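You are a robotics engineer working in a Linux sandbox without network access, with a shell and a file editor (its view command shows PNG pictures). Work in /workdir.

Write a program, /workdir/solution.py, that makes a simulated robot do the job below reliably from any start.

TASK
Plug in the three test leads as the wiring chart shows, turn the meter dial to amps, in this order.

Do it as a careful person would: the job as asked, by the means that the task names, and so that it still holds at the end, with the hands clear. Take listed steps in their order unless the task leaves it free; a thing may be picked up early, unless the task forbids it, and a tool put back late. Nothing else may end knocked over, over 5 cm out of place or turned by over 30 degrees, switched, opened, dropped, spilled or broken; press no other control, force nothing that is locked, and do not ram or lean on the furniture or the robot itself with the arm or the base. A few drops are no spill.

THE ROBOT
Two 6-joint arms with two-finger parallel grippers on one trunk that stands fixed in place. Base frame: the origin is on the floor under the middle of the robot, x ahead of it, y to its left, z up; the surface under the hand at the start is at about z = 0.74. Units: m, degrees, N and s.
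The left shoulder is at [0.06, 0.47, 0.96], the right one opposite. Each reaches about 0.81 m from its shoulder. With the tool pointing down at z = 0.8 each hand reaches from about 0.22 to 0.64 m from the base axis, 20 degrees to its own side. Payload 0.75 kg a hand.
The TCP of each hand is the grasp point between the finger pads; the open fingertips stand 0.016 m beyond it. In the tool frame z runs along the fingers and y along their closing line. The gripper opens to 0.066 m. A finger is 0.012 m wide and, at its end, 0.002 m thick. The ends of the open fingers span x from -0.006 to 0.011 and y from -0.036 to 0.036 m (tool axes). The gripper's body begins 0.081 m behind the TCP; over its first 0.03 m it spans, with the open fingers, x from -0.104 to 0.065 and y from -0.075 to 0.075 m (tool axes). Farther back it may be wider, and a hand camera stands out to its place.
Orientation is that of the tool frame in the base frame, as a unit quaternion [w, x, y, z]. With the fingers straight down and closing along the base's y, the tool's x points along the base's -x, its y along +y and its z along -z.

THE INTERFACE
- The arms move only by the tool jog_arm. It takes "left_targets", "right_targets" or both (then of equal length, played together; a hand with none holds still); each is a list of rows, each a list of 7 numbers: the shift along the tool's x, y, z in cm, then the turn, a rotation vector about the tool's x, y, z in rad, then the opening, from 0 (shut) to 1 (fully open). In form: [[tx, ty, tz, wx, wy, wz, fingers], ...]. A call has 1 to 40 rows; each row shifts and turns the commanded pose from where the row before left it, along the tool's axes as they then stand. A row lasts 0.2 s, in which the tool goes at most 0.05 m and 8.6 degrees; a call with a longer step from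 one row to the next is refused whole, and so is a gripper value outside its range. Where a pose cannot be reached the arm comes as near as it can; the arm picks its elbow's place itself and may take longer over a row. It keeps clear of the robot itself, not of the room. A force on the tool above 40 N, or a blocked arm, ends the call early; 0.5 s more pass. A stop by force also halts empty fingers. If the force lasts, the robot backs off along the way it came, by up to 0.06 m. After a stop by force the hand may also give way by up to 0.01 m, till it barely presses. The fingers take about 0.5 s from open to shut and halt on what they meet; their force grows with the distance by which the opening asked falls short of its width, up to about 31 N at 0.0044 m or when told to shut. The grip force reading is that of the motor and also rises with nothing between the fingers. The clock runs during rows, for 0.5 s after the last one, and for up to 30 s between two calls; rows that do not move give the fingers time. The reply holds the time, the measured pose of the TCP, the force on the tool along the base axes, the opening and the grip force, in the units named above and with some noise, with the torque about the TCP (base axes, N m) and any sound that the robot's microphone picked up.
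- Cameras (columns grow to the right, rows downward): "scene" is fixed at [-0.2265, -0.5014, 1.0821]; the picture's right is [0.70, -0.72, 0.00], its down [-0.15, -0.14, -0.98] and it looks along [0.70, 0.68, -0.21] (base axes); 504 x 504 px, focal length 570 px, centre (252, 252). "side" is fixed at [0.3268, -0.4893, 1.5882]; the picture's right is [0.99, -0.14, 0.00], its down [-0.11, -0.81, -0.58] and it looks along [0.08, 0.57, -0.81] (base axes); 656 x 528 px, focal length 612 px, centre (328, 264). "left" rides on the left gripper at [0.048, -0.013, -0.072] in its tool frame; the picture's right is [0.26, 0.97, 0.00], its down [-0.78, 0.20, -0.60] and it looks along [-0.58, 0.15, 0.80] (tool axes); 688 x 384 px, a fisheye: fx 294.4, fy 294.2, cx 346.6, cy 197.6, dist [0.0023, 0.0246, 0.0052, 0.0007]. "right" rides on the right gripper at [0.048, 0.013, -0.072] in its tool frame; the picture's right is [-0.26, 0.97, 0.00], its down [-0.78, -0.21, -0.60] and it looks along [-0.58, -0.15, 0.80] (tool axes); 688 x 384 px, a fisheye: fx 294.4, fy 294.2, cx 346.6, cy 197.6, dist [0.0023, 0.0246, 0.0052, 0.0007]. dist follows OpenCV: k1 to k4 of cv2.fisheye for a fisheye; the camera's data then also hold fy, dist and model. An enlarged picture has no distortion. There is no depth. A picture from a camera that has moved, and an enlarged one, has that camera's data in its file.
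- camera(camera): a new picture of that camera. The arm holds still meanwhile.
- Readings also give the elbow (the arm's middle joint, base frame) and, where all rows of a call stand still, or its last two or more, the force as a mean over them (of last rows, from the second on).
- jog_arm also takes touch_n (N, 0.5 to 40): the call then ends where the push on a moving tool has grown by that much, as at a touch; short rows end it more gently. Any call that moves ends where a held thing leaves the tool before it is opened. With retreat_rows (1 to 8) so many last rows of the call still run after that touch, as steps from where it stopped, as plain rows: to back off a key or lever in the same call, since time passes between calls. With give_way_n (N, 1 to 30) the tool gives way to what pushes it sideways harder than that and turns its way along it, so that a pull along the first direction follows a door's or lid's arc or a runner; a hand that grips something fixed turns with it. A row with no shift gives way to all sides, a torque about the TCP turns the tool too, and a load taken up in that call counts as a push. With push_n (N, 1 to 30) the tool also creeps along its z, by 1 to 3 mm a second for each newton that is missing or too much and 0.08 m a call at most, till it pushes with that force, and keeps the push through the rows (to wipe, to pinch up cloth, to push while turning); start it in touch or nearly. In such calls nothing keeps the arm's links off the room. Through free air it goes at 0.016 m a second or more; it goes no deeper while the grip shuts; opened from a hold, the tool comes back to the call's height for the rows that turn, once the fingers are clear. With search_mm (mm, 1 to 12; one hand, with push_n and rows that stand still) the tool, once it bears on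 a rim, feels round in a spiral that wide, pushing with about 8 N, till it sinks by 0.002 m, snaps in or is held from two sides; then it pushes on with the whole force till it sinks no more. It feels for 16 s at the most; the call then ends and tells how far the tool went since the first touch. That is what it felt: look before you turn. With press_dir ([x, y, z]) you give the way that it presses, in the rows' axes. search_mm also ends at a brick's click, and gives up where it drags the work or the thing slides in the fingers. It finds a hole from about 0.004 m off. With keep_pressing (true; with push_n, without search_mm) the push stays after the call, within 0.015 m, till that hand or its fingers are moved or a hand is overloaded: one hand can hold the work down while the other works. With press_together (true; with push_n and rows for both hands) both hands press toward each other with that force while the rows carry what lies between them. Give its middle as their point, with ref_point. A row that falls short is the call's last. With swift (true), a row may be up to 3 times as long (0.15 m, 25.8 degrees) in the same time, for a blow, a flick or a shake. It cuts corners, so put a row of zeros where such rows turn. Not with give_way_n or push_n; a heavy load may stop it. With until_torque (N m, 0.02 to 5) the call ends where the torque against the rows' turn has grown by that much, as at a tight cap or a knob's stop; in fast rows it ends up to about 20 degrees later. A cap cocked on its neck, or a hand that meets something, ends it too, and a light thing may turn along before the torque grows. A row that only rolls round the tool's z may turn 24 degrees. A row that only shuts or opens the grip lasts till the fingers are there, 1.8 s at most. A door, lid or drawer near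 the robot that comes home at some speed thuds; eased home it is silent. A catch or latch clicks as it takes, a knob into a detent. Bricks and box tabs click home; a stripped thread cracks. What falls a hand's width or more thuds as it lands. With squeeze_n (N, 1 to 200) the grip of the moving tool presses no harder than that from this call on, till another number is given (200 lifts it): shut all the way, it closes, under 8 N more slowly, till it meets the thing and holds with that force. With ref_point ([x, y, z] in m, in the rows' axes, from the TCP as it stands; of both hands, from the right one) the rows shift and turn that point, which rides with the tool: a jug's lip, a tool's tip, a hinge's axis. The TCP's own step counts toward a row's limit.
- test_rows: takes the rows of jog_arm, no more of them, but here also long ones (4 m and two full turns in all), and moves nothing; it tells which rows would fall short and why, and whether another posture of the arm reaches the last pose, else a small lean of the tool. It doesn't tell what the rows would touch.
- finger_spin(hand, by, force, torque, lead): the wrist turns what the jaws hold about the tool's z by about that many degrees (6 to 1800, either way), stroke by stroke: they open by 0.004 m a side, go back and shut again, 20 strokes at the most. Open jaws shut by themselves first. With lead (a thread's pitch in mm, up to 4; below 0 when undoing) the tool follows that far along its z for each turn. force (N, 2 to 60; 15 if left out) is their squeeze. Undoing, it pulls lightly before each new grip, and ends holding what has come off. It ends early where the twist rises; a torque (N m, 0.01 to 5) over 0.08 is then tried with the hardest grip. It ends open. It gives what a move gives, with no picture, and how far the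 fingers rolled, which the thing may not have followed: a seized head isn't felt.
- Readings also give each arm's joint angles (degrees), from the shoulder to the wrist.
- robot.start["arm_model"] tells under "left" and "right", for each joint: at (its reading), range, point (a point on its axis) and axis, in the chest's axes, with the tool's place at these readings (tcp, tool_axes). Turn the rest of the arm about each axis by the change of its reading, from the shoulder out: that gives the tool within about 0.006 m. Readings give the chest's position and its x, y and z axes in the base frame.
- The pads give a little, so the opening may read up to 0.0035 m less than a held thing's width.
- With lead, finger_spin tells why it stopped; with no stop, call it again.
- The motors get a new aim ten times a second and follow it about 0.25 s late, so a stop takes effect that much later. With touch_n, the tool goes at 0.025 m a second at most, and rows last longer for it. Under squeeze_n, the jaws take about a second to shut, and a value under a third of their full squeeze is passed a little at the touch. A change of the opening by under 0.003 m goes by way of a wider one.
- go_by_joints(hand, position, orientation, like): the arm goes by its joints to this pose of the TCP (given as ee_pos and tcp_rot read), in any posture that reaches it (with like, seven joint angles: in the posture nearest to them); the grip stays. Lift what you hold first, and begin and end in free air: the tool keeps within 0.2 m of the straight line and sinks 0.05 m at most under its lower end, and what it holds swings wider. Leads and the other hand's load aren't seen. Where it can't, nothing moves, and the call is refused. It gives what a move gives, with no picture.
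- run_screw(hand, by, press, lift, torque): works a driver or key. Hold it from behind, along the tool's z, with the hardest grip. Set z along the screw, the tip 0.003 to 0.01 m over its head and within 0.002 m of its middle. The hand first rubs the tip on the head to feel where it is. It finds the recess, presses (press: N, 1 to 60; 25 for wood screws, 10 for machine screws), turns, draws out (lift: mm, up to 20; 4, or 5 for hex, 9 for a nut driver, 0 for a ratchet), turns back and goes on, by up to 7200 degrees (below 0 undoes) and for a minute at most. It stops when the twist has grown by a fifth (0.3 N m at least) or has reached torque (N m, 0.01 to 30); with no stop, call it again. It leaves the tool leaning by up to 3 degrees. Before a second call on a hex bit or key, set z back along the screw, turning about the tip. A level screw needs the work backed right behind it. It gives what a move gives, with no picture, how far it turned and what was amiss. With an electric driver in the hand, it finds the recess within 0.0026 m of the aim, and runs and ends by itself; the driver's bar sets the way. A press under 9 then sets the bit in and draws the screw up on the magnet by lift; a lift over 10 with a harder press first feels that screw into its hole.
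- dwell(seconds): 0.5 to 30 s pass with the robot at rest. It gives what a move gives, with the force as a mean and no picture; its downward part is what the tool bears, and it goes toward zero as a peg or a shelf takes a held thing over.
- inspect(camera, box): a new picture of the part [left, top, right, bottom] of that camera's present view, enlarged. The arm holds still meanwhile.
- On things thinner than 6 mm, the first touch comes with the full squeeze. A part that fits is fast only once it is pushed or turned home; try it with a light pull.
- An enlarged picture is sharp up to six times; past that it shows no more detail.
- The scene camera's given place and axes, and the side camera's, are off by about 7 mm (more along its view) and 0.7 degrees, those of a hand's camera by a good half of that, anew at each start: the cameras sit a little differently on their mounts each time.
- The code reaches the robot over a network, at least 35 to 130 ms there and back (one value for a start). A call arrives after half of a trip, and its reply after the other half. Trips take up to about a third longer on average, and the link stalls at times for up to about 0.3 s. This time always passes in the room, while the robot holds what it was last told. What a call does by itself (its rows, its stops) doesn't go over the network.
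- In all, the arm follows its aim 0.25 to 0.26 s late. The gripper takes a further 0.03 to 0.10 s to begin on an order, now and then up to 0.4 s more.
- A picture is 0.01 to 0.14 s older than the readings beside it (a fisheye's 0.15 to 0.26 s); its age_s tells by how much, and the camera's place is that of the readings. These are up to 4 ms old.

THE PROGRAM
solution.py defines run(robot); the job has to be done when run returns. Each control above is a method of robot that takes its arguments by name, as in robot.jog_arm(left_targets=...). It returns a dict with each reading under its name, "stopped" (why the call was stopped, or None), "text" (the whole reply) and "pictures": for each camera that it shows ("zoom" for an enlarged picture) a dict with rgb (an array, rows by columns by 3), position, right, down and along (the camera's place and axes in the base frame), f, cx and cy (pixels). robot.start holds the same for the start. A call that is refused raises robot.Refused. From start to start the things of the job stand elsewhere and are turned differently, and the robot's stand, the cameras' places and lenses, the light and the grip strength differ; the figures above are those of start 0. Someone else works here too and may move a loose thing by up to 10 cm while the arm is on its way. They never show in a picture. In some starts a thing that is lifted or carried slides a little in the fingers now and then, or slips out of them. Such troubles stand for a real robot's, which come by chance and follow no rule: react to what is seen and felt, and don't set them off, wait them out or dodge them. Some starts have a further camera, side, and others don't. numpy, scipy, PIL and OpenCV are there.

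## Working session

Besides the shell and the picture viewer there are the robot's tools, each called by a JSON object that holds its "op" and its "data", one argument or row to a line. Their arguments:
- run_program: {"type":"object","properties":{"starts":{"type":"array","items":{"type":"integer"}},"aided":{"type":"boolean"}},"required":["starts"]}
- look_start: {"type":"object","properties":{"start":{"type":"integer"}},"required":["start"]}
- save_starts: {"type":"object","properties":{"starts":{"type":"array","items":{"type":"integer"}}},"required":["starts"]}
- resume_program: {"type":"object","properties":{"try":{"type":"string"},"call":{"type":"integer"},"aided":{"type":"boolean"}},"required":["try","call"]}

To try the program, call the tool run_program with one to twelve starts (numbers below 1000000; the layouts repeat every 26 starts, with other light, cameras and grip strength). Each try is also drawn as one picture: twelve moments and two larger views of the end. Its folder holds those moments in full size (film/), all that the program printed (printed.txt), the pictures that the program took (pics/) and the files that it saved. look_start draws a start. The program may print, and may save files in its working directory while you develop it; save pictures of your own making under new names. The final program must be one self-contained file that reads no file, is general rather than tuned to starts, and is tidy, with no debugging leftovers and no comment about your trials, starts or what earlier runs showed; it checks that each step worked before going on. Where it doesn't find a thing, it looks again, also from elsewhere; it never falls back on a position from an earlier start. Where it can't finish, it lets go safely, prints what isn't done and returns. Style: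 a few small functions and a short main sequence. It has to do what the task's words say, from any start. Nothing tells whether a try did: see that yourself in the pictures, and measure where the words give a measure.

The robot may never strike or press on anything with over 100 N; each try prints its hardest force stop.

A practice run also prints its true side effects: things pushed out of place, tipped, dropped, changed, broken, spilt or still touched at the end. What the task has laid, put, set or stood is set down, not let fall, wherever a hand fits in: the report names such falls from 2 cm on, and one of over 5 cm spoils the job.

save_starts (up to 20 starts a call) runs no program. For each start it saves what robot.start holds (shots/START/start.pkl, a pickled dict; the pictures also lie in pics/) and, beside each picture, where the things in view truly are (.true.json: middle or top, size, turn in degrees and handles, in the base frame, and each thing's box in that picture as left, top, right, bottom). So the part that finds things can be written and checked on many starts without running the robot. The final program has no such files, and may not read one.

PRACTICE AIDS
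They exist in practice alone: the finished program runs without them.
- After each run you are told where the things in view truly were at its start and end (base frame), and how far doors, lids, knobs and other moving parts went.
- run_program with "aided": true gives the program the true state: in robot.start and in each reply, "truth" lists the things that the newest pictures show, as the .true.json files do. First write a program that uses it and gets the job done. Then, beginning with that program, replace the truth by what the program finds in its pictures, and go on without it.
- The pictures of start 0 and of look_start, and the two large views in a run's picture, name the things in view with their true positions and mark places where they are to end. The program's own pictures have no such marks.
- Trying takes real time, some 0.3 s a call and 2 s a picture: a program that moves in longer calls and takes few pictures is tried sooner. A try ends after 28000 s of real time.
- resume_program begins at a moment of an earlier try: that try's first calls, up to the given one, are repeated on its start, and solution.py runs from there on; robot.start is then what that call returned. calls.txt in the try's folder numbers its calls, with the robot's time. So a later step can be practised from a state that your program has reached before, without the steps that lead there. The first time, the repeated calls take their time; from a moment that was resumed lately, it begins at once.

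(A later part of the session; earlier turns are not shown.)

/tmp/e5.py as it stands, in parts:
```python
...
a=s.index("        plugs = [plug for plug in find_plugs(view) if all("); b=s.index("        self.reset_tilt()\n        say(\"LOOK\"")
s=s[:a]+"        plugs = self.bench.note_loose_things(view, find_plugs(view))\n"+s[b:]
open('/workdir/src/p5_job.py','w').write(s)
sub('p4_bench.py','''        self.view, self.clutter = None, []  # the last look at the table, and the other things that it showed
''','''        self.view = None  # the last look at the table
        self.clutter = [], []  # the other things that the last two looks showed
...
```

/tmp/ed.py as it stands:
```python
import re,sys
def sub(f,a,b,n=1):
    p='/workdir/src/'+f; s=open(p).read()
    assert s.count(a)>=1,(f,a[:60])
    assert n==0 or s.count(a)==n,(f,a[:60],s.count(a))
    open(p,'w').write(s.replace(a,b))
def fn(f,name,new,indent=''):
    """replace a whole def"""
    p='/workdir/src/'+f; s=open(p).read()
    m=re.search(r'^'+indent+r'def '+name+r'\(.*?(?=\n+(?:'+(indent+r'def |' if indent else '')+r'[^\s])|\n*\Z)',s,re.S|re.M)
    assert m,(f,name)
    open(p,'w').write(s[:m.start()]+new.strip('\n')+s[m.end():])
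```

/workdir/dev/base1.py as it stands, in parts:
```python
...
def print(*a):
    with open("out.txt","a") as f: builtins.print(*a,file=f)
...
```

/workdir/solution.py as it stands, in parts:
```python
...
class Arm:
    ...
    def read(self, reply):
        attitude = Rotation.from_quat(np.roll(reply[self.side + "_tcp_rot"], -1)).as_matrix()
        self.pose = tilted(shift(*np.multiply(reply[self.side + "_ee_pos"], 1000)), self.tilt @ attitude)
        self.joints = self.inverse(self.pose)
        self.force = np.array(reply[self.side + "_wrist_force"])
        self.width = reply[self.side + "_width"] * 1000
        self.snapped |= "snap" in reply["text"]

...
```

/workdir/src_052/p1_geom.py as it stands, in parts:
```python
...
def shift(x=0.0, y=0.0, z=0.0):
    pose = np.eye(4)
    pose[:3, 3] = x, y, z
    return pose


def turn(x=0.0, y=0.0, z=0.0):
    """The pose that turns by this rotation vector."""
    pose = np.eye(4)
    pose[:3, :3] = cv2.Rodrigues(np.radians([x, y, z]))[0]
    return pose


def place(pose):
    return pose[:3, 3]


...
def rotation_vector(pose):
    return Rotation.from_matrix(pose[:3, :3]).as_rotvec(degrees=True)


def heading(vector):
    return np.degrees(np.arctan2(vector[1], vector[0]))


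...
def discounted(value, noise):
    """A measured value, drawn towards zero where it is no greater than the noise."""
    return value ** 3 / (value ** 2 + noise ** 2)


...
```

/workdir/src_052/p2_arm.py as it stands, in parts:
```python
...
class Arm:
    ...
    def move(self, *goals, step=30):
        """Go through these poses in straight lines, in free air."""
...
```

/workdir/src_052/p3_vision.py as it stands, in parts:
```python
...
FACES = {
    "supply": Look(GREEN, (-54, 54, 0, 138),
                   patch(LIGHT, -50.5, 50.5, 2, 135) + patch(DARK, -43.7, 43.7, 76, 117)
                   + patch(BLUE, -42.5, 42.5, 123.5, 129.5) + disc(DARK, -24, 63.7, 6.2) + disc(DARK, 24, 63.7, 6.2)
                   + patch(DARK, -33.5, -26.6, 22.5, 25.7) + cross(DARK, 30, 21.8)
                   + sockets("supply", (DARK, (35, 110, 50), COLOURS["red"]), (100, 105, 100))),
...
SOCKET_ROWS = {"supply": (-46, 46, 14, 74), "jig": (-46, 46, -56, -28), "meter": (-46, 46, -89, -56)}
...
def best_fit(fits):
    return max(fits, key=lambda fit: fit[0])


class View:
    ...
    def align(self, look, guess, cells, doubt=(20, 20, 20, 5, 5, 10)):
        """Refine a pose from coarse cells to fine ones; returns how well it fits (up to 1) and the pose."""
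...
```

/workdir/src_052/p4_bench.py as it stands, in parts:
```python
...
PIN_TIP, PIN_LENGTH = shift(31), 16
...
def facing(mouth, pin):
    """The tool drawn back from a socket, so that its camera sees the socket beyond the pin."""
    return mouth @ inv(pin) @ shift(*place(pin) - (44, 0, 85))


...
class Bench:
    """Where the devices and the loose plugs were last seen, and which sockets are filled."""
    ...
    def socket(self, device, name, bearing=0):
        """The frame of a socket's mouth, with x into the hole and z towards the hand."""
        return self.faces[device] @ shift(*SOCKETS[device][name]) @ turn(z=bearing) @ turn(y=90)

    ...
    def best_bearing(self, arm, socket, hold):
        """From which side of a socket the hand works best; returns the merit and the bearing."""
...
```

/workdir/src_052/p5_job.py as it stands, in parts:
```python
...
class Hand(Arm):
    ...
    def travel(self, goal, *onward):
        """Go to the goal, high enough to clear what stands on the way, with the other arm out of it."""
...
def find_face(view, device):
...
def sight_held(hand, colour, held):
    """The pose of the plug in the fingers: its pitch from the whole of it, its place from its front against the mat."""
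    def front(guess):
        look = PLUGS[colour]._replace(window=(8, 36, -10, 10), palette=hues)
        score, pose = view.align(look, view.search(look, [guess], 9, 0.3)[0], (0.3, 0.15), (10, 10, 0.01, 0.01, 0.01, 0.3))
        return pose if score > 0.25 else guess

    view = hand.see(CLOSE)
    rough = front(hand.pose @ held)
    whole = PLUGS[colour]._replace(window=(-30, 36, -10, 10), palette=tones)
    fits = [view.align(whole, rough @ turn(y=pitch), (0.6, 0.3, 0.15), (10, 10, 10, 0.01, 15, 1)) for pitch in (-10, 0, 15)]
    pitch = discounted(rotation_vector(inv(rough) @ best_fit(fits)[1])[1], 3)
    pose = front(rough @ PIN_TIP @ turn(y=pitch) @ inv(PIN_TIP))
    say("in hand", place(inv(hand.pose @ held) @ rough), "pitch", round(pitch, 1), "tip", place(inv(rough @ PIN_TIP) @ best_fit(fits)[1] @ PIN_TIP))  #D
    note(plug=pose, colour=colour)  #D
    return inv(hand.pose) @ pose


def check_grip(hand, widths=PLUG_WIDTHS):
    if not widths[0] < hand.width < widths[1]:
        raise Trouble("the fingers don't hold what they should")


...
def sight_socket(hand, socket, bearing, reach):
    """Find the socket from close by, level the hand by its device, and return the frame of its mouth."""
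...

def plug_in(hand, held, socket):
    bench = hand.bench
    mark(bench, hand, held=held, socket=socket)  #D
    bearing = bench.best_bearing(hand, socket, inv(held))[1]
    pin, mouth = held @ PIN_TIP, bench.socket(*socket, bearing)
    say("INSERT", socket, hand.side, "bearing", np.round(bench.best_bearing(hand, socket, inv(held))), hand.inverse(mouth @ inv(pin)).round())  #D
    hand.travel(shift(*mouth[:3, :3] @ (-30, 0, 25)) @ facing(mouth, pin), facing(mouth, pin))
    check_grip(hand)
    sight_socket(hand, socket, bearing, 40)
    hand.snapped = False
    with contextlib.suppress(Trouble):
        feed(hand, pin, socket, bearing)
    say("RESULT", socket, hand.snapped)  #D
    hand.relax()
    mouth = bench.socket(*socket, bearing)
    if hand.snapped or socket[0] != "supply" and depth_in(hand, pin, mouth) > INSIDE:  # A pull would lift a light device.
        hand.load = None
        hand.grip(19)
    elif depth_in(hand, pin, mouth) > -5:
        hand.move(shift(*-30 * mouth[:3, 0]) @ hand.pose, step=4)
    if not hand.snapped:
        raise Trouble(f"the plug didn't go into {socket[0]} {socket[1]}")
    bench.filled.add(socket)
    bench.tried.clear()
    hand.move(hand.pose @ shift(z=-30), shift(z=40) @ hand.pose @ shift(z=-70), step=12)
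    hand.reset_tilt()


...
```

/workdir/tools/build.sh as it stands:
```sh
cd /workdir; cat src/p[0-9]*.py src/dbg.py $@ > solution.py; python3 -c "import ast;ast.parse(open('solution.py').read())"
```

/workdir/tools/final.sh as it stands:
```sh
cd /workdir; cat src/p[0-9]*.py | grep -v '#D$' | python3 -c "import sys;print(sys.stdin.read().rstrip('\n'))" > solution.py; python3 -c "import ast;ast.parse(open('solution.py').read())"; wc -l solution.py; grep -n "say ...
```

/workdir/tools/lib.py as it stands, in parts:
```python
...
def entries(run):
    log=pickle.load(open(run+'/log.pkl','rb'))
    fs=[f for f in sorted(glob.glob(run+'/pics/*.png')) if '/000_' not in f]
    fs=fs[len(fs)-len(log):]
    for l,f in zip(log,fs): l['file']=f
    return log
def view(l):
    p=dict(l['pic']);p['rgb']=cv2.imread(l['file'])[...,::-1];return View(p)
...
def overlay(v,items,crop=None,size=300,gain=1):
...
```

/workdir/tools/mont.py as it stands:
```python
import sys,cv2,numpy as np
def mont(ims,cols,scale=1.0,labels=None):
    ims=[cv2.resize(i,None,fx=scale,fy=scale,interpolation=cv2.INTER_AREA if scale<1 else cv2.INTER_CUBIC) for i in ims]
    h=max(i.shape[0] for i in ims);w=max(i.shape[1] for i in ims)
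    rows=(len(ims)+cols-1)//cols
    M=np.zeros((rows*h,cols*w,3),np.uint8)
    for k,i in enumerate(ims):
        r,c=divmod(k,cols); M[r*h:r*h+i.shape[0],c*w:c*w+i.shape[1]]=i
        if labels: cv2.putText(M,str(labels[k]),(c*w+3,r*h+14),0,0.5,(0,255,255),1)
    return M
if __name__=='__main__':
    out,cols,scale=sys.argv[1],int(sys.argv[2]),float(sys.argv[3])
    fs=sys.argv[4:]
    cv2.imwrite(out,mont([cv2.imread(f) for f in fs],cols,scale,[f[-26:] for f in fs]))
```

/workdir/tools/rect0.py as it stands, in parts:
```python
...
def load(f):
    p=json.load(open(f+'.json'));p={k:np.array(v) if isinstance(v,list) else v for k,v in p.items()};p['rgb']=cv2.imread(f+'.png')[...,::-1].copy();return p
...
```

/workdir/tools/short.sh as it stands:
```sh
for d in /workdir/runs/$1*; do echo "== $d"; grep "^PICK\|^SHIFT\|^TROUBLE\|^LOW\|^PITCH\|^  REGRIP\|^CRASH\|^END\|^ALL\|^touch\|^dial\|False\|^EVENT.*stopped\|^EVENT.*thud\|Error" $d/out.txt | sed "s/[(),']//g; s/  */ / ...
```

```bash
cd /workdir && cat > /tmp/e11.py <<'EOF'
from ed import *
sub('p5_job.py','''    pitch = discounted(rotation_vector(inv(rough) @ best_fit(fits)[1])[1], 3)
    pose = front(rough @ PIN_TIP @ turn(y=pitch) @ inv(PIN_TIP))
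''','''    offset = inv(rough @ PIN_TIP) @ best_fit(fits)[1] @ PIN_TIP
    pitch, height = discounted(rotation_vector(offset)[1], 3), discounted(offset[2, 3] + 2, 4.5)
    pose = front(rough @ PIN_TIP @ shift(z=height) @ turn(y=pitch) @ inv(PIN_TIP))
''')
sub('p5_job.py','''its pitch from the whole of it, its place from its front against the mat."""''','''its pitch and height from the whole of it, its place from its front."""''')
sub('p5_job.py','''def plug_in(hand, held, socket):
''','''def approach(hand, pin, socket, bearing):
    """Carry the plug up to the socket and find it; if it doesn't show, look again from farther back."""
    mouth = hand.bench.socket(*socket, bearing)
    afar = shift(*mouth[:3, :3] @ (-30, 0, 25)) @ facing(mouth, pin)
    hand.travel(afar, facing(mouth, pin))
    check_grip(hand)
    try:
        sight_socket(hand, socket, bearing, 40)
    except Trouble:
        hand.move(afar)
        hand.move(facing(sight_socket(hand, socket, bearing, 50), pin))
        sight_socket(hand, socket, bearing, 40)


def plug_in(hand, held, socket):
    """Push a held plug into a socket until it snaps home, let go and draw back."""
''')
sub('p5_job.py','''    hand.travel(shift(*mouth[:3, :3] @ (-30, 0, 25)) @ facing(mouth, pin), facing(mouth, pin))
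    check_grip(hand)
    sight_socket(hand, socket, bearing, 40)
    hand.snapped = False
''','''    approach(hand, pin, socket, bearing)
    hand.snapped = False
''')
sub('p5_job.py','''    bearing = bench.best_bearing(hand, socket, inv(held))[1]
    pin, mouth = held @ PIN_TIP, bench.socket(*socket, bearing)
''','''    pin, bearing = held @ PIN_TIP, bench.best_bearing(hand, socket, inv(held))[1]
    mouth = bench.socket(*socket, bearing)  #D
''')
EOF
python3 /tmp/e11.py && ls runs/052_start287/state8* && echo "
_ap = plug_in
def plug_in(*a, **k):
    _ap(*a, **k); raise RuntimeError('enough')" > /tmp/stop.py && echo "STATE = '$(base64 -w0 runs/052_start287/state83.pkl)'" > /tmp/state.py && sh tools/build.sh /tmp/state.py /tmp/stop.py
```

```text
runs/052_start287/state84.pklbase64: runs/052_start287/state83.pkl: No such file or directory
```

{"op": "resume_program", "data": {
  "try": "runs/052_start287",
  "call": 83
}}

```text
start 287: the program ran to its end; ended at 534 s after 227 calls; force stops 0; side effects: none; picture: runs/053_start287/film.png
truly, at the start (base frame, m): red test lead middle [0.248, 0.059, 0.743]; red banana plug middle [0.25, 0.321, 0.746], turned -85.0 degrees; red banana plug middle [0.246, -0.203, 0.746], turned -107.0 degrees; yellow test lead middle [0.341, -0.027, 0.743]; yellow banana plug middle [0.333, 0.169, 0.746], turned -70.0 degrees; yellow banana plug middle [0.349, -0.225, 0.746], turned -101.0 degrees; black test lead middle [0.396, 0.108, 0.743]; black banana plug middle [0.365, 0.323, 0.746], turned -68.0 degrees; black banana plug middle [0.429, -0.106, 0.746], turned -104.0 degrees; meter dial middle [0.556, -0.094, 0.782], turned to 0.0 degrees (shut 0.0, open 135.0); bench supply middle [0.543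, 0.259, 0.81], turned -76.0 degrees; test jig middle [0.551, 0.047, 0.759], turned -96.0 degrees; orange multimeter middle [0.568, -0.092, 0.758], turned -80.0 degrees; teal microscope camera middle [0.303, 0.398, 0.759], turned -84.0 degrees; eyepiece middle [0.438, 0.422, 0.764], turned -90.0 degrees; rubber eye cup middle [0.372, 0.422, 0.747], turned -90.0 degrees
truly, at the end (base frame, m): red test lead middle [0.248, 0.059, 0.743]; red banana plug middle [0.25, 0.321, 0.746], turned -82.0 degrees; red banana plug middle [0.246, -0.203, 0.746], turned -107.0 degrees; yellow test lead middle [0.341, -0.027, 0.743]; yellow banana plug middle [0.337, 0.169, 0.747], turned 177.0 degrees; yellow banana plug middle [0.349, -0.225, 0.746], turned -84.0 degrees; black test lead middle [0.34, 0.118, 0.753]; black banana plug middle [0.379, -0.085, 0.746], turned 53.0 degrees; black banana plug middle [0.435, 0.27, 0.782], turned -78.0 degrees; meter dial middle [0.556, -0.094, 0.782], turned to 0.0 degrees (shut 0.0, open 135.0); bench supply middle [0.543, 0.262, 0.81], turned -78.0 degrees; teal microscope camera middle [0.303, 0.398, 0.759], turned -84.0 degrees; eyepiece middle [0.438, 0.422, 0.764], turned -90.0 degrees; rubber eye cup middle [0.372, 0.422, 0.747], turned -90.0 degrees; test jig middle [0.551, 0.047, 0.759], turned -96.0 degrees; binocular head middle [0.529, 0.423, 0.77], turned -94.0 degrees
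truly, parts that move: meter dial turns from 0 (shut) to 135 (open) degrees: 0 at the start, 0 to 0 on the way, 0 at the end
Trying again: the plug didn't go into supply -
```

```bash
cd /workdir && grep "^LOW\|^socket\|^RESULT\|^touch\|Error" runs/053_start287/out.txt
```

```text
socket 0.71 moved [-8.4  6.9 -7.9] tilt [ 2.1 -1.2  0. ]
socket 0.6 moved [ 1.3  0.  -0.2] tilt [ 2.3 -0.8 -0. ]
socket 0.54 moved [ 0.8 -0.1  0.6] tilt [ 2.4 -0.7 -0. ]
touch [-13.8  -5.7  -0.8] on face [  0.   -8.4 -23.5]
socket 0.58 moved [-0.6 -0.1  0.4] tilt [ 2.5 -1.  -0. ]
socket 0.6 moved [ 0.6  0.4 -0.3] tilt [ 2.5 -1.1 -0. ]
socket 0.55 moved [ 1.6  4.5 -0.9] tilt [ 2.6 -0.9 -0. ]
RESULT ('supply', '-') False
socket 0.79 moved [-8.9  5.4 -9.8] tilt [ 2.1 -1.3  0. ]
socket 0.59 moved [ 1.4 -0.4  0.9] tilt [ 2.5 -0.8 -0. ]
socket 0.57 moved [-0.1 -0.2  0.2] tilt [ 2.6 -0.6 -0. ]
touch [ 1.4 -0.9  0.5] on face [ 0.  -0.7  2.7]
socket 0.6 moved [-0.1  0.5 -0.2] tilt [ 2.5 -0.8 -0. ]
socket 0.55 moved [ 0.  -0.4  0.4] tilt [ 2.6 -0.8 -0. ]
touch [-1.6 -1.3 -0.1] on face [ 0.  -1.6 -2.6]
socket 0.6 moved [-0.4  0.1 -0.5] tilt [ 2.4 -0.8 -0. ]
socket 0.56 moved [ 0.6 -0.   0.5] tilt [ 2.7 -0.9 -0. ]
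touch [ 0.2 -0.  -2.2] on face [ 0.  0. -2.]
socket 0.62 moved [-0.3 -0.2 -0.5] tilt [ 2.4 -0.9 -0. ]
RESULT ('supply', '-') True
    _ap(*a, **k); raise RuntimeError('enough')
RuntimeError: enough
```

```bash
cd /workdir && echo "STATE = '$(base64 -w0 runs/052_start287/state84.pkl)'" > /tmp/state.py && sh tools/build.sh /tmp/state.py /tmp/stop.py
```

```text
(no output)
```

{"op": "resume_program", "data": {
  "try": "runs/052_start287",
  "call": 84
}}

```text
start 287: the program ran to its end; ended at 188 s after 4 calls; force stops 0; side effects: black plug b is still touched; picture: runs/054_start287/film.png
truly, at the start (base frame, m): red test lead middle [0.248, 0.059, 0.743]; red banana plug middle [0.25, 0.321, 0.746], turned -85.0 degrees; red banana plug middle [0.246, -0.203, 0.746], turned -107.0 degrees; yellow test lead middle [0.341, -0.027, 0.743]; yellow banana plug middle [0.333, 0.169, 0.746], turned -70.0 degrees; yellow banana plug middle [0.349, -0.225, 0.746], turned -101.0 degrees; black test lead middle [0.396, 0.108, 0.743]; black banana plug middle [0.365, 0.323, 0.746], turned -68.0 degrees; black banana plug middle [0.429, -0.106, 0.746], turned -104.0 degrees; meter dial middle [0.556, -0.094, 0.782], turned to 0.0 degrees (shut 0.0, open 135.0); bench supply middle [0.543, 0.259, 0.81], turned -76.0 degrees; test jig middle [0.551, 0.047, 0.759], turned -96.0 degrees; orange multimeter middle [0.568, -0.092, 0.758], turned -80.0 degrees; teal microscope camera middle [0.303, 0.398, 0.759], turned -84.0 degrees; eyepiece middle [0.438, 0.422, 0.764], turned -90.0 degrees; rubber eye cup middle [0.372, 0.422, 0.747], turned -90.0 degrees
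truly, at the end (base frame, m): red test lead middle [0.248, 0.059, 0.743]; red banana plug middle [0.25, 0.321, 0.746], turned -85.0 degrees; red banana plug middle [0.246, -0.203, 0.746], turned -107.0 degrees; yellow test lead middle [0.341, -0.027, 0.743]; yellow banana plug middle [0.333, 0.169, 0.746], turned 29.0 degrees; yellow banana plug middle [0.349, -0.225, 0.746], turned -103.0 degrees; black test lead middle [0.414, 0.15, 0.837]; black banana plug middle [0.435, 0.263, 0.782], turned -19.0 degrees; black banana plug middle [0.481, 0.059, 0.878], turned 178.0 degrees; meter dial middle [0.556, -0.094, 0.782], turned to 0.0 degrees (shut 0.0, open 135.0); test jig middle [0.551, 0.047, 0.759], turned -96.0 degrees; orange multimeter middle [0.568, -0.092, 0.758], turned -80.0 degrees; bench supply middle [0.543, 0.259, 0.81], turned -76.0 degrees; wiring chart middle [0.786, -0.068, 0.873], turned -90.0 degrees; eyepiece middle [0.438, 0.422, 0.764], turned -90.0 degrees; binocular head middle [0.529, 0.423, 0.77], turned -94.0 degrees
truly, parts that move: meter dial turns from 0 (shut) to 135 (open) degrees: 0 at the start, 0 to 0 on the way, 0 at the end
```

```bash
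cd /workdir && grep "^LOW\|^socket\|^RESULT\|^touch\|Error" runs/054_start287/out.txt; sh tools/final.sh; python3 -m pyflakes solution.py 2>&1 | head; awk 'length>130' solution.py | wc -l; awk '{print length}' solution.py | sort -n | tail -3; python3 - <<'EOF'
import ast,re
s=open('/workdir/solution.py').read(); t=ast.parse(s)
names=[n.name for n in ast.walk(t) if isinstance(n,(ast.FunctionDef,ast.ClassDef))]
names+=[x.id for n in t.body if isinstance(n,ast.Assign) for x in ast.walk(n.targets[0]) if isinstance(x,ast.Name)]
print('unused',[n for n in names if len(re.findall(r'\b'+n+r'\b',s))<2])
print('attrs',[a for a in set(re.findall(r'self\.(\w+)',s)) if len(re.findall(r'\b'+a+r'\b',s))<2])
for n in ast.walk(t):
    if isinstance(n,ast.FunctionDef):
        st={x.id for x in ast.walk(n) if isinstance(x,ast.Name) and isinstance(x.ctx,ast.Store)}|{a.arg for a in n.args.args}
        ld={x.id for x in ast.walk(n) if isinstance(x,ast.Name) and isinstance(x.ctx,ast.Load)}
        if st-ld-{'_'}: print(n.name,st-ld)
print(sorted([(n.end_lineno-n.lineno+1,n.name) for n in ast.walk(t) if isinstance(n,ast.FunctionDef)])[-8:])
EOF
```

```text
LOW socket 0.12276516739276194
LOW socket 0.155544694847628
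    _ap(*a, **k); raise RuntimeError('enough')
1282 solution.py
python3.13: No module named pyflakes
7
138
139
140
unused ['run']
attrs []
[(18, 'let_go'), (19, 'plan_shifting'), (21, 'look_at'), (21, 'plug_in'), (23, 'play'), (23, 'straddle'), (25, 'align'), (34, 'turn_dial')]
```

```bash
cd /workdir && cat > tools/t31.py <<'EOF'
from lib import *
run='runs/054_start287'
b=Bench(); b.__dict__.update(pickle.load(open('runs/052_start287/state84.pkl','rb'))[1]); face=b.faces['jig']; print(place(face),heading(face[:,0]))
ims=[]
for l in entries(run):
    v=view(l); v.pose=l['pose']
    sc,p=find_face(v,'jig'); print('whole',sc,place(inv(face)@p),rotation_vector(inv(face)@p))
    look=FACES['jig']._replace(window=SOCKET_ROWS['jig']); print('row from whole',v.align(look,p,(1.2,.6,.3))[0], place(inv(face@shift(y=-42))@p@shift(y=-42)))
    ims.append(overlay(v,[(look,face),(look,p)],None,450,1.2))
cv2.imwrite('v/o.png',np.hstack(ims))
EOF
python3 tools/t31.py
```

```text
[564.6  29.4 770. ] -100.90891512932726
whole 0.15122437622653023 [ 35.7 207.5   1.5] [ 8.3  0.6 19.1]
row from whole 0.039198814161167723 [ 49.4 210.2  -4.5]
whole 0.14223583730684825 [ 25.6 185.5   2.5] [ 3.8 -0.5 15.5]
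row from whole 0.04121788398535192 [ 36.9 187.1  -0.2]
```

View /workdir/v/o.png

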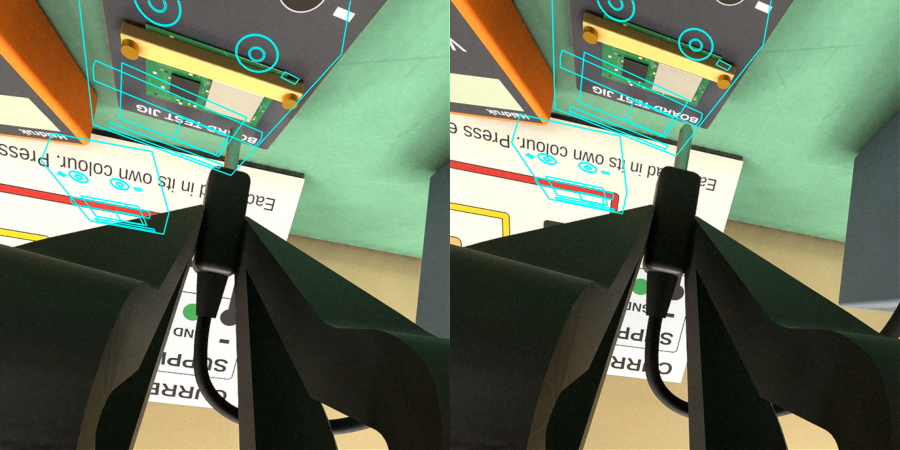

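```bash
cd /workdir && cat > /tmp/e12.py <<'EOF'
from ed import *
sub('p5_job.py','''    afar = shift(*mouth[:3, :3] @ (-30, 0, 25)) @ facing(mouth, pin)
    hand.travel(afar, facing(mouth, pin))
''','''    hand.travel(shift(*mouth[:3, :3] @ (-30, 0, 25)) @ facing(mouth, pin), facing(mouth, pin))
''')
sub('p5_job.py','''        hand.move(afar)
''','''        hand.move(shift(*mouth[:3, :3] @ (-5, 0, 35)) @ facing(mouth, pin))
''')
EOF
python3 /tmp/e12.py; sh tools/build.sh /tmp/state.py /tmp/stop.py
```

```text
(no output)
```

{"op": "resume_program", "data": {
  "try": "runs/052_start287",
  "call": 84
}}

```text
start 287: the program ran to its end; ended at 210 s after 28 calls; force stops 0; side effects: none; picture: runs/055_start287/film.png
truly, at the start (base frame, m): red test lead middle [0.248, 0.059, 0.743]; red banana plug middle [0.25, 0.321, 0.746], turned -85.0 degrees; red banana plug middle [0.246, -0.203, 0.746], turned -107.0 degrees; yellow test lead middle [0.341, -0.027, 0.743]; yellow banana plug middle [0.333, 0.169, 0.746], turned -70.0 degrees; yellow banana plug middle [0.349, -0.225, 0.746], turned -101.0 degrees; black test lead middle [0.396, 0.108, 0.743]; black banana plug middle [0.365, 0.323, 0.746], turned -68.0 degrees; black banana plug middle [0.429, -0.106, 0.746], turned -104.0 degrees; meter dial middle [0.556, -0.094, 0.782], turned to 0.0 degrees (shut 0.0, open 135.0); bench supply middle [0.543, 0.259, 0.81], turned -76.0 degrees; test jig middle [0.551, 0.047, 0.759], turned -96.0 degrees; orange multimeter middle [0.568, -0.092, 0.758], turned -80.0 degrees; teal microscope camera middle [0.303, 0.398, 0.759], turned -84.0 degrees; eyepiece middle [0.438, 0.422, 0.764], turned -90.0 degrees; rubber eye cup middle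 [0.372, 0.422, 0.747], turned -90.0 degrees
truly, at the end (base frame, m): red test lead middle [0.248, 0.059, 0.743]; red banana plug middle [0.25, 0.321, 0.746], turned -85.0 degrees; red banana plug middle [0.246, -0.203, 0.746], turned -107.0 degrees; yellow test lead middle [0.341, -0.027, 0.743]; yellow banana plug middle [0.333, 0.169, 0.746], turned 29.0 degrees; yellow banana plug middle [0.349, -0.225, 0.746], turned -103.0 degrees; black test lead middle [0.432, 0.16, 0.78]; black banana plug middle [0.435, 0.263, 0.782], turned -22.0 degrees; black banana plug middle [0.512, 0.071, 0.781], turned -176.0 degrees; meter dial middle [0.556, -0.094, 0.782], turned to 0.0 degrees (shut 0.0, open 135.0); test jig middle [0.551, 0.047, 0.759], turned -96.0 degrees; bench supply middle [0.543, 0.259, 0.81], turned -76.0 degrees; orange multimeter middle [0.568, -0.092, 0.758], turned -80.0 degrees; wiring chart middle [0.786, -0.068, 0.873], turned -90.0 degrees; eyepiece middle [0.438, 0.422, 0.764], turned -90.0 degrees; teal microscope camera middle [0.303, 0.398, 0.759], turned -84.0 degrees
truly, parts that move: meter dial turns from 0 (shut) to 135 (open) degrees: 0 at the start, 0 to 0 on the way, 0 at the end
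```

```bash
cd /workdir && grep "^LOW\|^socket\|^RESULT\|^touch\|Error" runs/055_start287/out.txt; sh tools/final.sh; awk 'length>125{print NR": "$0}' solution.py
```

```text
LOW socket 0.12234867674487543
socket 0.8 moved [  3.6 -14.3  18.2] tilt [ 2.4 -3.9  0. ]
socket 0.78 moved [ 0.2  1.2 -0.2] tilt [ 2.9 -3.6 -0. ]
socket 0.8 moved [ 1.1 -0.8  1.5] tilt [ 3.  -3.5 -0. ]
RESULT ('jig', '-') True
    _ap(*a, **k); raise RuntimeError('enough')
RuntimeError: enough
1281 solution.py
221:                 change = 0.6 * np.linalg.solve(slope.T @ slope + 0.3 * np.eye(3), slope.T @ (point - place(self.forward(joints))))
301:     return {"black": (abs(redness) < 0.18) & (yellowness < 0.15), "yellow": (abs(redness - 0.15) < 0.25) & (yellowness > 0.22),
382:     return cv2.morphologyEx(cv2.medianBlur(np.uint8(mask), 5), cv2.MORPH_OPEN, cv2.getStructuringElement(cv2.MORPH_ELLIPSE, (width, width)))
494:         return dict(colour_masks(image), black=dark), dark | (redness > -0.2) | (yellowness < tones(mat)[..., 2] - 0.14) | (inside == 0)
498:         _, _, sizes, _ = cv2.connectedComponentsWithStats(thick(self.off_mat(plane, (-reach, reach, -reach, reach), 1)[1], 23))
596:         clutter = [box for box in view.clutter(shift(*view.ground(TABLE)), 190) if all(distance(box[0], plug.pose) > 25 for plug in plugs)]
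613:         return min(carry(tool, HAND_POINTS[HAND_POINTS[:, 2] < -60])[:, 2].min() - TABLE, *[gap(tool, *box) for box in boxes])
622:         return sum(count for (side, other), count in self.tried.items() if side == arm.side and norm(np.subtract(other, hold)) < 12)
629:             penalty = 0.6 * abs(hold.side) + 0.25 * abs(hold.yaw - squared(hold)) + 2.4 * hold.back ** 0.5 + 6 * self.staleness(arm, hold)
656:                             for ease, _, hold in self.picks([arm], plug, [lean], range(-14, 15, 7), range(-24, 25, 12), least=3)]
838:     bench.order = max(itertools.permutations(WIRING), key=lambda order: sum(votes[pair] for pair in itertools.combinations(order, 2)))
923:     hand.bench.plugs = [other for other in hand.bench.plugs if other.colour != plug.colour or distance(other.pose, plug.pose) > 40]
954:     lead = hand.see(CLOSE).search(LEADS[plug.colour], [guess @ turn(z=yaw) for yaw in range(-32, 33, 8)], hold.back / 4, 1)[0]
1192:         return min(hand.slack(finger(bearing, AMPS, 14, -5)), 16) + bearing / 5 - 6 * bench.staleness(hand, (0, 0, bearing, 0))
```

```bash
cd /workdir && cat > tools/t32.py <<'EOF'
import glob,sys,re,collections
import numpy as np
R=[];E=collections.Counter()
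for r in sorted(sum((glob.glob(f'runs/{b}_*/out.txt') for b in sys.argv[1:]),[])):
    k=99
    for t in open(r):
        if t.startswith('RESULT'): k=0; s=t[7:].strip()
        if t.startswith('EVENT'): E[re.sub(r'#\d+|\d+','',t[6:]).strip()[:90]]+=1
        m=re.match(r'   #(\d+) [lr]\d+.*F=\[(.*)\]',t)
        if m:
            k+=1
            if k==3 and s.endswith('True'): R.append((float(m[2].split()[2]),r[5:-8],m[1],s))
for x in sorted(R)[:6]: print(x)
print(np.percentile([x[0] for x in R],(5,50,95)),len(R))
for e in E.most_common(): print(e)
EOF
python3 tools/t32.py 047 049 050 052; for r in runs/052*; do echo $r $(grep "^dial" $r/out.txt | awk '{printf "%s:%s ", $2,$NF}') $(grep "^  turn\|heard: click" $r/out.txt | head -16 | awk '/click/{printf "C"} /turn/{gsub(/[\[\]]/," "); printf "%.0f/%.0f ", sqrt($6^2+$7^2+$8^2), sqrt($9^2+$10^2+$11^2)}'); done | cut -c15-
```

```text
(-8.4, '052_start298', '76', "('supply', '-') True")
(-8.2, '049_start278', '186', "('jig', '-') True")
(-8.2, '050_start267', '81', "('supply', '-') True")
(-8.2, '052_start287', '285', "('supply', '+') True")
(-8.1, '049_start261', '70', "('supply', '-') True")
(-7.9, '047_start231', '301', "('meter', 'COM') True")
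[-7.585 -5.85  -4.3  ] 264
("['heard: snap']", 264)
("['heard: click']", 133)
('stopped in row  (right hand): the held thing left the tool; the commanded pose is now the ', 1)
('stopped in row  (right hand): the force on the tool passed its limit at  N (the readings a', 1)
("['heard: thud']", 1)
('stopped in row  (right hand): the arm was blocked; the commanded pose is now the measured ', 1)
('stopped in row  (left hand): the force on the tool passed its limit at  N (the readings ar', 1)
269 0.87:1 0.85:1 0.88:134 4/11 4/14 4/3 6/4 4/3 C4/7 4/3 2/3 C1/16 1/15 2/15 C2/14 4/20
274 0.87:0 0.88:1 0.9:128 0.89:128 0.9:134 5/10 7/10 7/7 6/3 4/11 2/8 C5/10 C3/4 4/15 5/5 3/8 C1/10 3/16
281 0.89:1 0.89:1 0.89:134 3/16 3/6 3/14 2/8 5/4 5/9 C5/12 6/8 C4/7 3/6 2/16 C3/22 5/26
287 0.73:-1 0.72:2 0.82:135 4/15 4/11 4/17 3/11 3/4 4/5 C5/7 7/5 C7/12 C3/17 3/10 7/25 9/31
288 0.86:0 0.82:1 0.86:135 6/13 14/15 11/12 8/10 4/4 C2/8 2/13 3/12 C4/6 6/13 3/9 2/15 C4/9
289 0.76:-1 0.74:2 0.85:134 6/13 5/8 4/7 3/13 3/5 C2/8 3/10 4/6 8/7 C3/11 C3/12 5/17 6/13
296 0.84:1 0.85:0 0.87:135 2/12 2/9 2/12 2/14 2/8 C2/9 3/5 1/9 C2/13 3/15 4/13 6/13 4/15 C
297 0.81:0 0.86:1 0.86:135 3/11 4/14 2/10 2/5 2/12 2/14 8/6 C5/5 C3/12 3/13 C3/17 5/14 10/31
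298 0.88:0 0.87:1 0.9:134 7/11 11/13 11/14 11/11 10/15 8/4 4/13 C5/7 C4/9 4/9 1/11 C2/16 4/23
303 0.87:1 0.88:0 0.9:134 4/9 3/8 3/11 2/11 1/8 C2/8 5/8 C3/7 0/13 5/10 4/15 C3/15 3/17
304 0.88:0 0.86:1 0.9:135 3/13 3/5 5/4 5/6 5/4 C3/7 3/10 C2/9 1/7 4/7 1/13 C2/16 4/19
306 0.78:1 0.77:2 0.82:134 3/8 3/6 3/9 2/11 2/9 2/12 C3/15 4/5 C4/13 2/10 1/7 C4/12 9/18
```

```bash
cd /workdir && grep -l thud runs/04[79]*/out.txt runs/05[02]*/out.txt; grep -B3 thud runs/04[79]*/out.txt runs/05[02]*/out.txt | cut -c1-170; for s in 288 298; do grep "^dial\|^at dial\|^  turn" runs/052_start$s/out.txt | sed "s/  */ /g" | cut -c1-100 | sed -n 2,10p; done
```

```text
runs/049_start278/out.txt
runs/049_start278/out.txt-   #200 l1 t=332.2 rt=544 p=[253.2 288.3 760.8] q=[ 44  30 118   0  60  -2] F=[-1.3 -1.2 12.5] w=23.8
runs/049_start278/out.txt-  down [-6.7  0.6  0.3] [ 0  0 -1] s [1 0 0] F [12  1  1]
runs/049_start278/out.txt-   #201 l1 t=333.2 rt=545 p=[253.9 289.4 761. ] q=[ 43  30 118  -1  60  -2] F=[-1.4  1.5  7.2] w=1.9
runs/049_start278/out.txt:EVENT #201  ['heard: thud']
dial 0.82 moved [-1.1 2.4 1.6] [0.4 1.6 0.1] angle 1
at dial -5 [ 4.8 15.9 0.2] [24. 49. 80. 65. 49. 72.]
 turn -31.0 [11.7 9.5 0.3] [-0.8 -3.3 -5.2] [-10.2 -4.1 7.4]
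 turn -16.0 [8.7 8.3 0.3] [ -0.4 -8.7 -10.4] [-11. -2.5 10.6]
 turn -1.0 [15.2 7.5 -6.6] [-1.3 -7.4 -8.5] [-8.2 -2.9 8.6]
 turn 14.0 [15.7 8.4 -7.3] [-2.2 -5.3 -6.2] [-7.4 -2.5 6.1]
 turn 29.0 [16.1 7.4 -8.9] [-1.5 -3.3 -2.2] [-2.8 -0.9 3.1]
 turn 44.0 [15.7 8.6 -7.5] [-1.5 -1. 0.2] [-6.5 -3.8 2.8]
 turn 59.0 [15.3 8.5 -6.3] [-1.1 1. 1.4] [-11.2 -4.5 3.9]
dial 0.87 moved [-0.4 0.3 0.7] [-0. -0.1 0.1] angle 1
at dial -10 [ 4.5 16.3 -1.4] [19. 52. 73. 69. 46. 77.]
 turn -31.0 [ 8.1 7.3 -1.8] [ 2.4 -5.4 -3.1] [-10.2 -3.1 3.9]
 turn -16.0 [ 9.1 4.8 -6.5] [ 5.5 -9.7 -1.5] [-12.2 -2.5 4.2]
 turn -1.0 [14. 6.7 -5.4] [ 5.7 -9.7 -1.2] [-12.8 -3.2 3.5]
 turn 14.0 [13.9 8. -4.3] [ 4.8 -9.4 -2. ] [-9.7 -1.9 5.5]
 turn 29.0 [14. 7.6 -5.1] [ 4.4 -8.9 -1.9] [-14.3 -3.1 5. ]
 turn 44.0 [12.9 10.2 -4.6] [ 1.6 -7.3 -2.3] [-3.3 -0.5 2.6]
 turn 59.0 [14.6 11.1 -5. ] [ 0.5 -3.3 -2.3] [-11. -2.7 5.3]
```

```bash
cd /workdir && ls && ls tools src && wc -l solution.py src/* && cat tools/final.sh && awk 'length>125{print FILENAME": "FNR": "length}' solution.py
```

```text
dev
pics
runs
shots
solution.py
src
src_028
src_031
src_036
src_038
src_042
src_045
src_047
src_049
src_050
src_052
start0
tools
v
src:
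dbg.py
p1_geom.py
p2_arm.py
p3_vision.py
p4_bench.py
p5_job.py
x1.py
x2.py
x3.py
x4.py
x5.py
x6.py
x7.py

tools:
adj.py
brief.sh
build.sh
col.py
cond.py
dialplan.py
dialscore.py
ed.py
err0.py
feas.py
final.sh
first.sh
g.py
held.py
held2.py
held3.py
heldset.py
id.py
last.sh
lib.py
mont.py
noise.py
occ.py
ov.py
pitch.py
pitch2.py
plan.py
push2.py
pushes.py
rect0.py
rect1.py
rect2.py
rect3.py
resume.sh
sc.py
seq.sh
short.sh
show.sh
slide.py
slide2.py
steps.py
steps2.py
steps3.py
summ.py
summ2.py
t1.py
t10.py
t11.py
t12.py
t13.py
t14.py
t15.py
t16.py
t17.py
t18.py
t19.py
t2.py
t20.py
t20b.py
t21.py
t22.py
t23.py
t24.py
t25.py
t26.py
t27.py
t28.py
t29.py
t3.py
t30.py
t31.py
t32.py
t4.py
t5.py
t6.py
t7.py
t8.py
t9.py
  1281 solution.py
    46 src/dbg.py
    79 src/p1_geom.py
   189 src/p2_arm.py
   252 src/p3_vision.py
   177 src/p4_bench.py
   627 src/p5_job.py
    29 src/x1.py
    13 src/x2.py
    70 src/x3.py
    25 src/x4.py
    15 src/x5.py
     6 src/x6.py
    14 src/x7.py
  2823 total
cd /workdir; cat src/p[0-9]*.py | grep -v '#D$' | python3 -c "import sys;print(sys.stdin.read().rstrip('\n'))" > solution.py; python3 -c "import ast;ast.parse(open('solution.py').read())"; wc -l solution.py; grep -n "say(\|note(\|mark(\|trace(\|SPY\|brief(" solution.py
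solution.py: 221: 130
solution.py: 301: 127
solution.py: 382: 140
solution.py: 494: 136
solution.py: 498: 127
solution.py: 596: 139
solution.py: 613: 126
solution.py: 622: 132
solution.py: 629: 138
solution.py: 656: 129
solution.py: 838: 134
solution.py: 923: 131
solution.py: 954: 126
solution.py: 1192: 127
```

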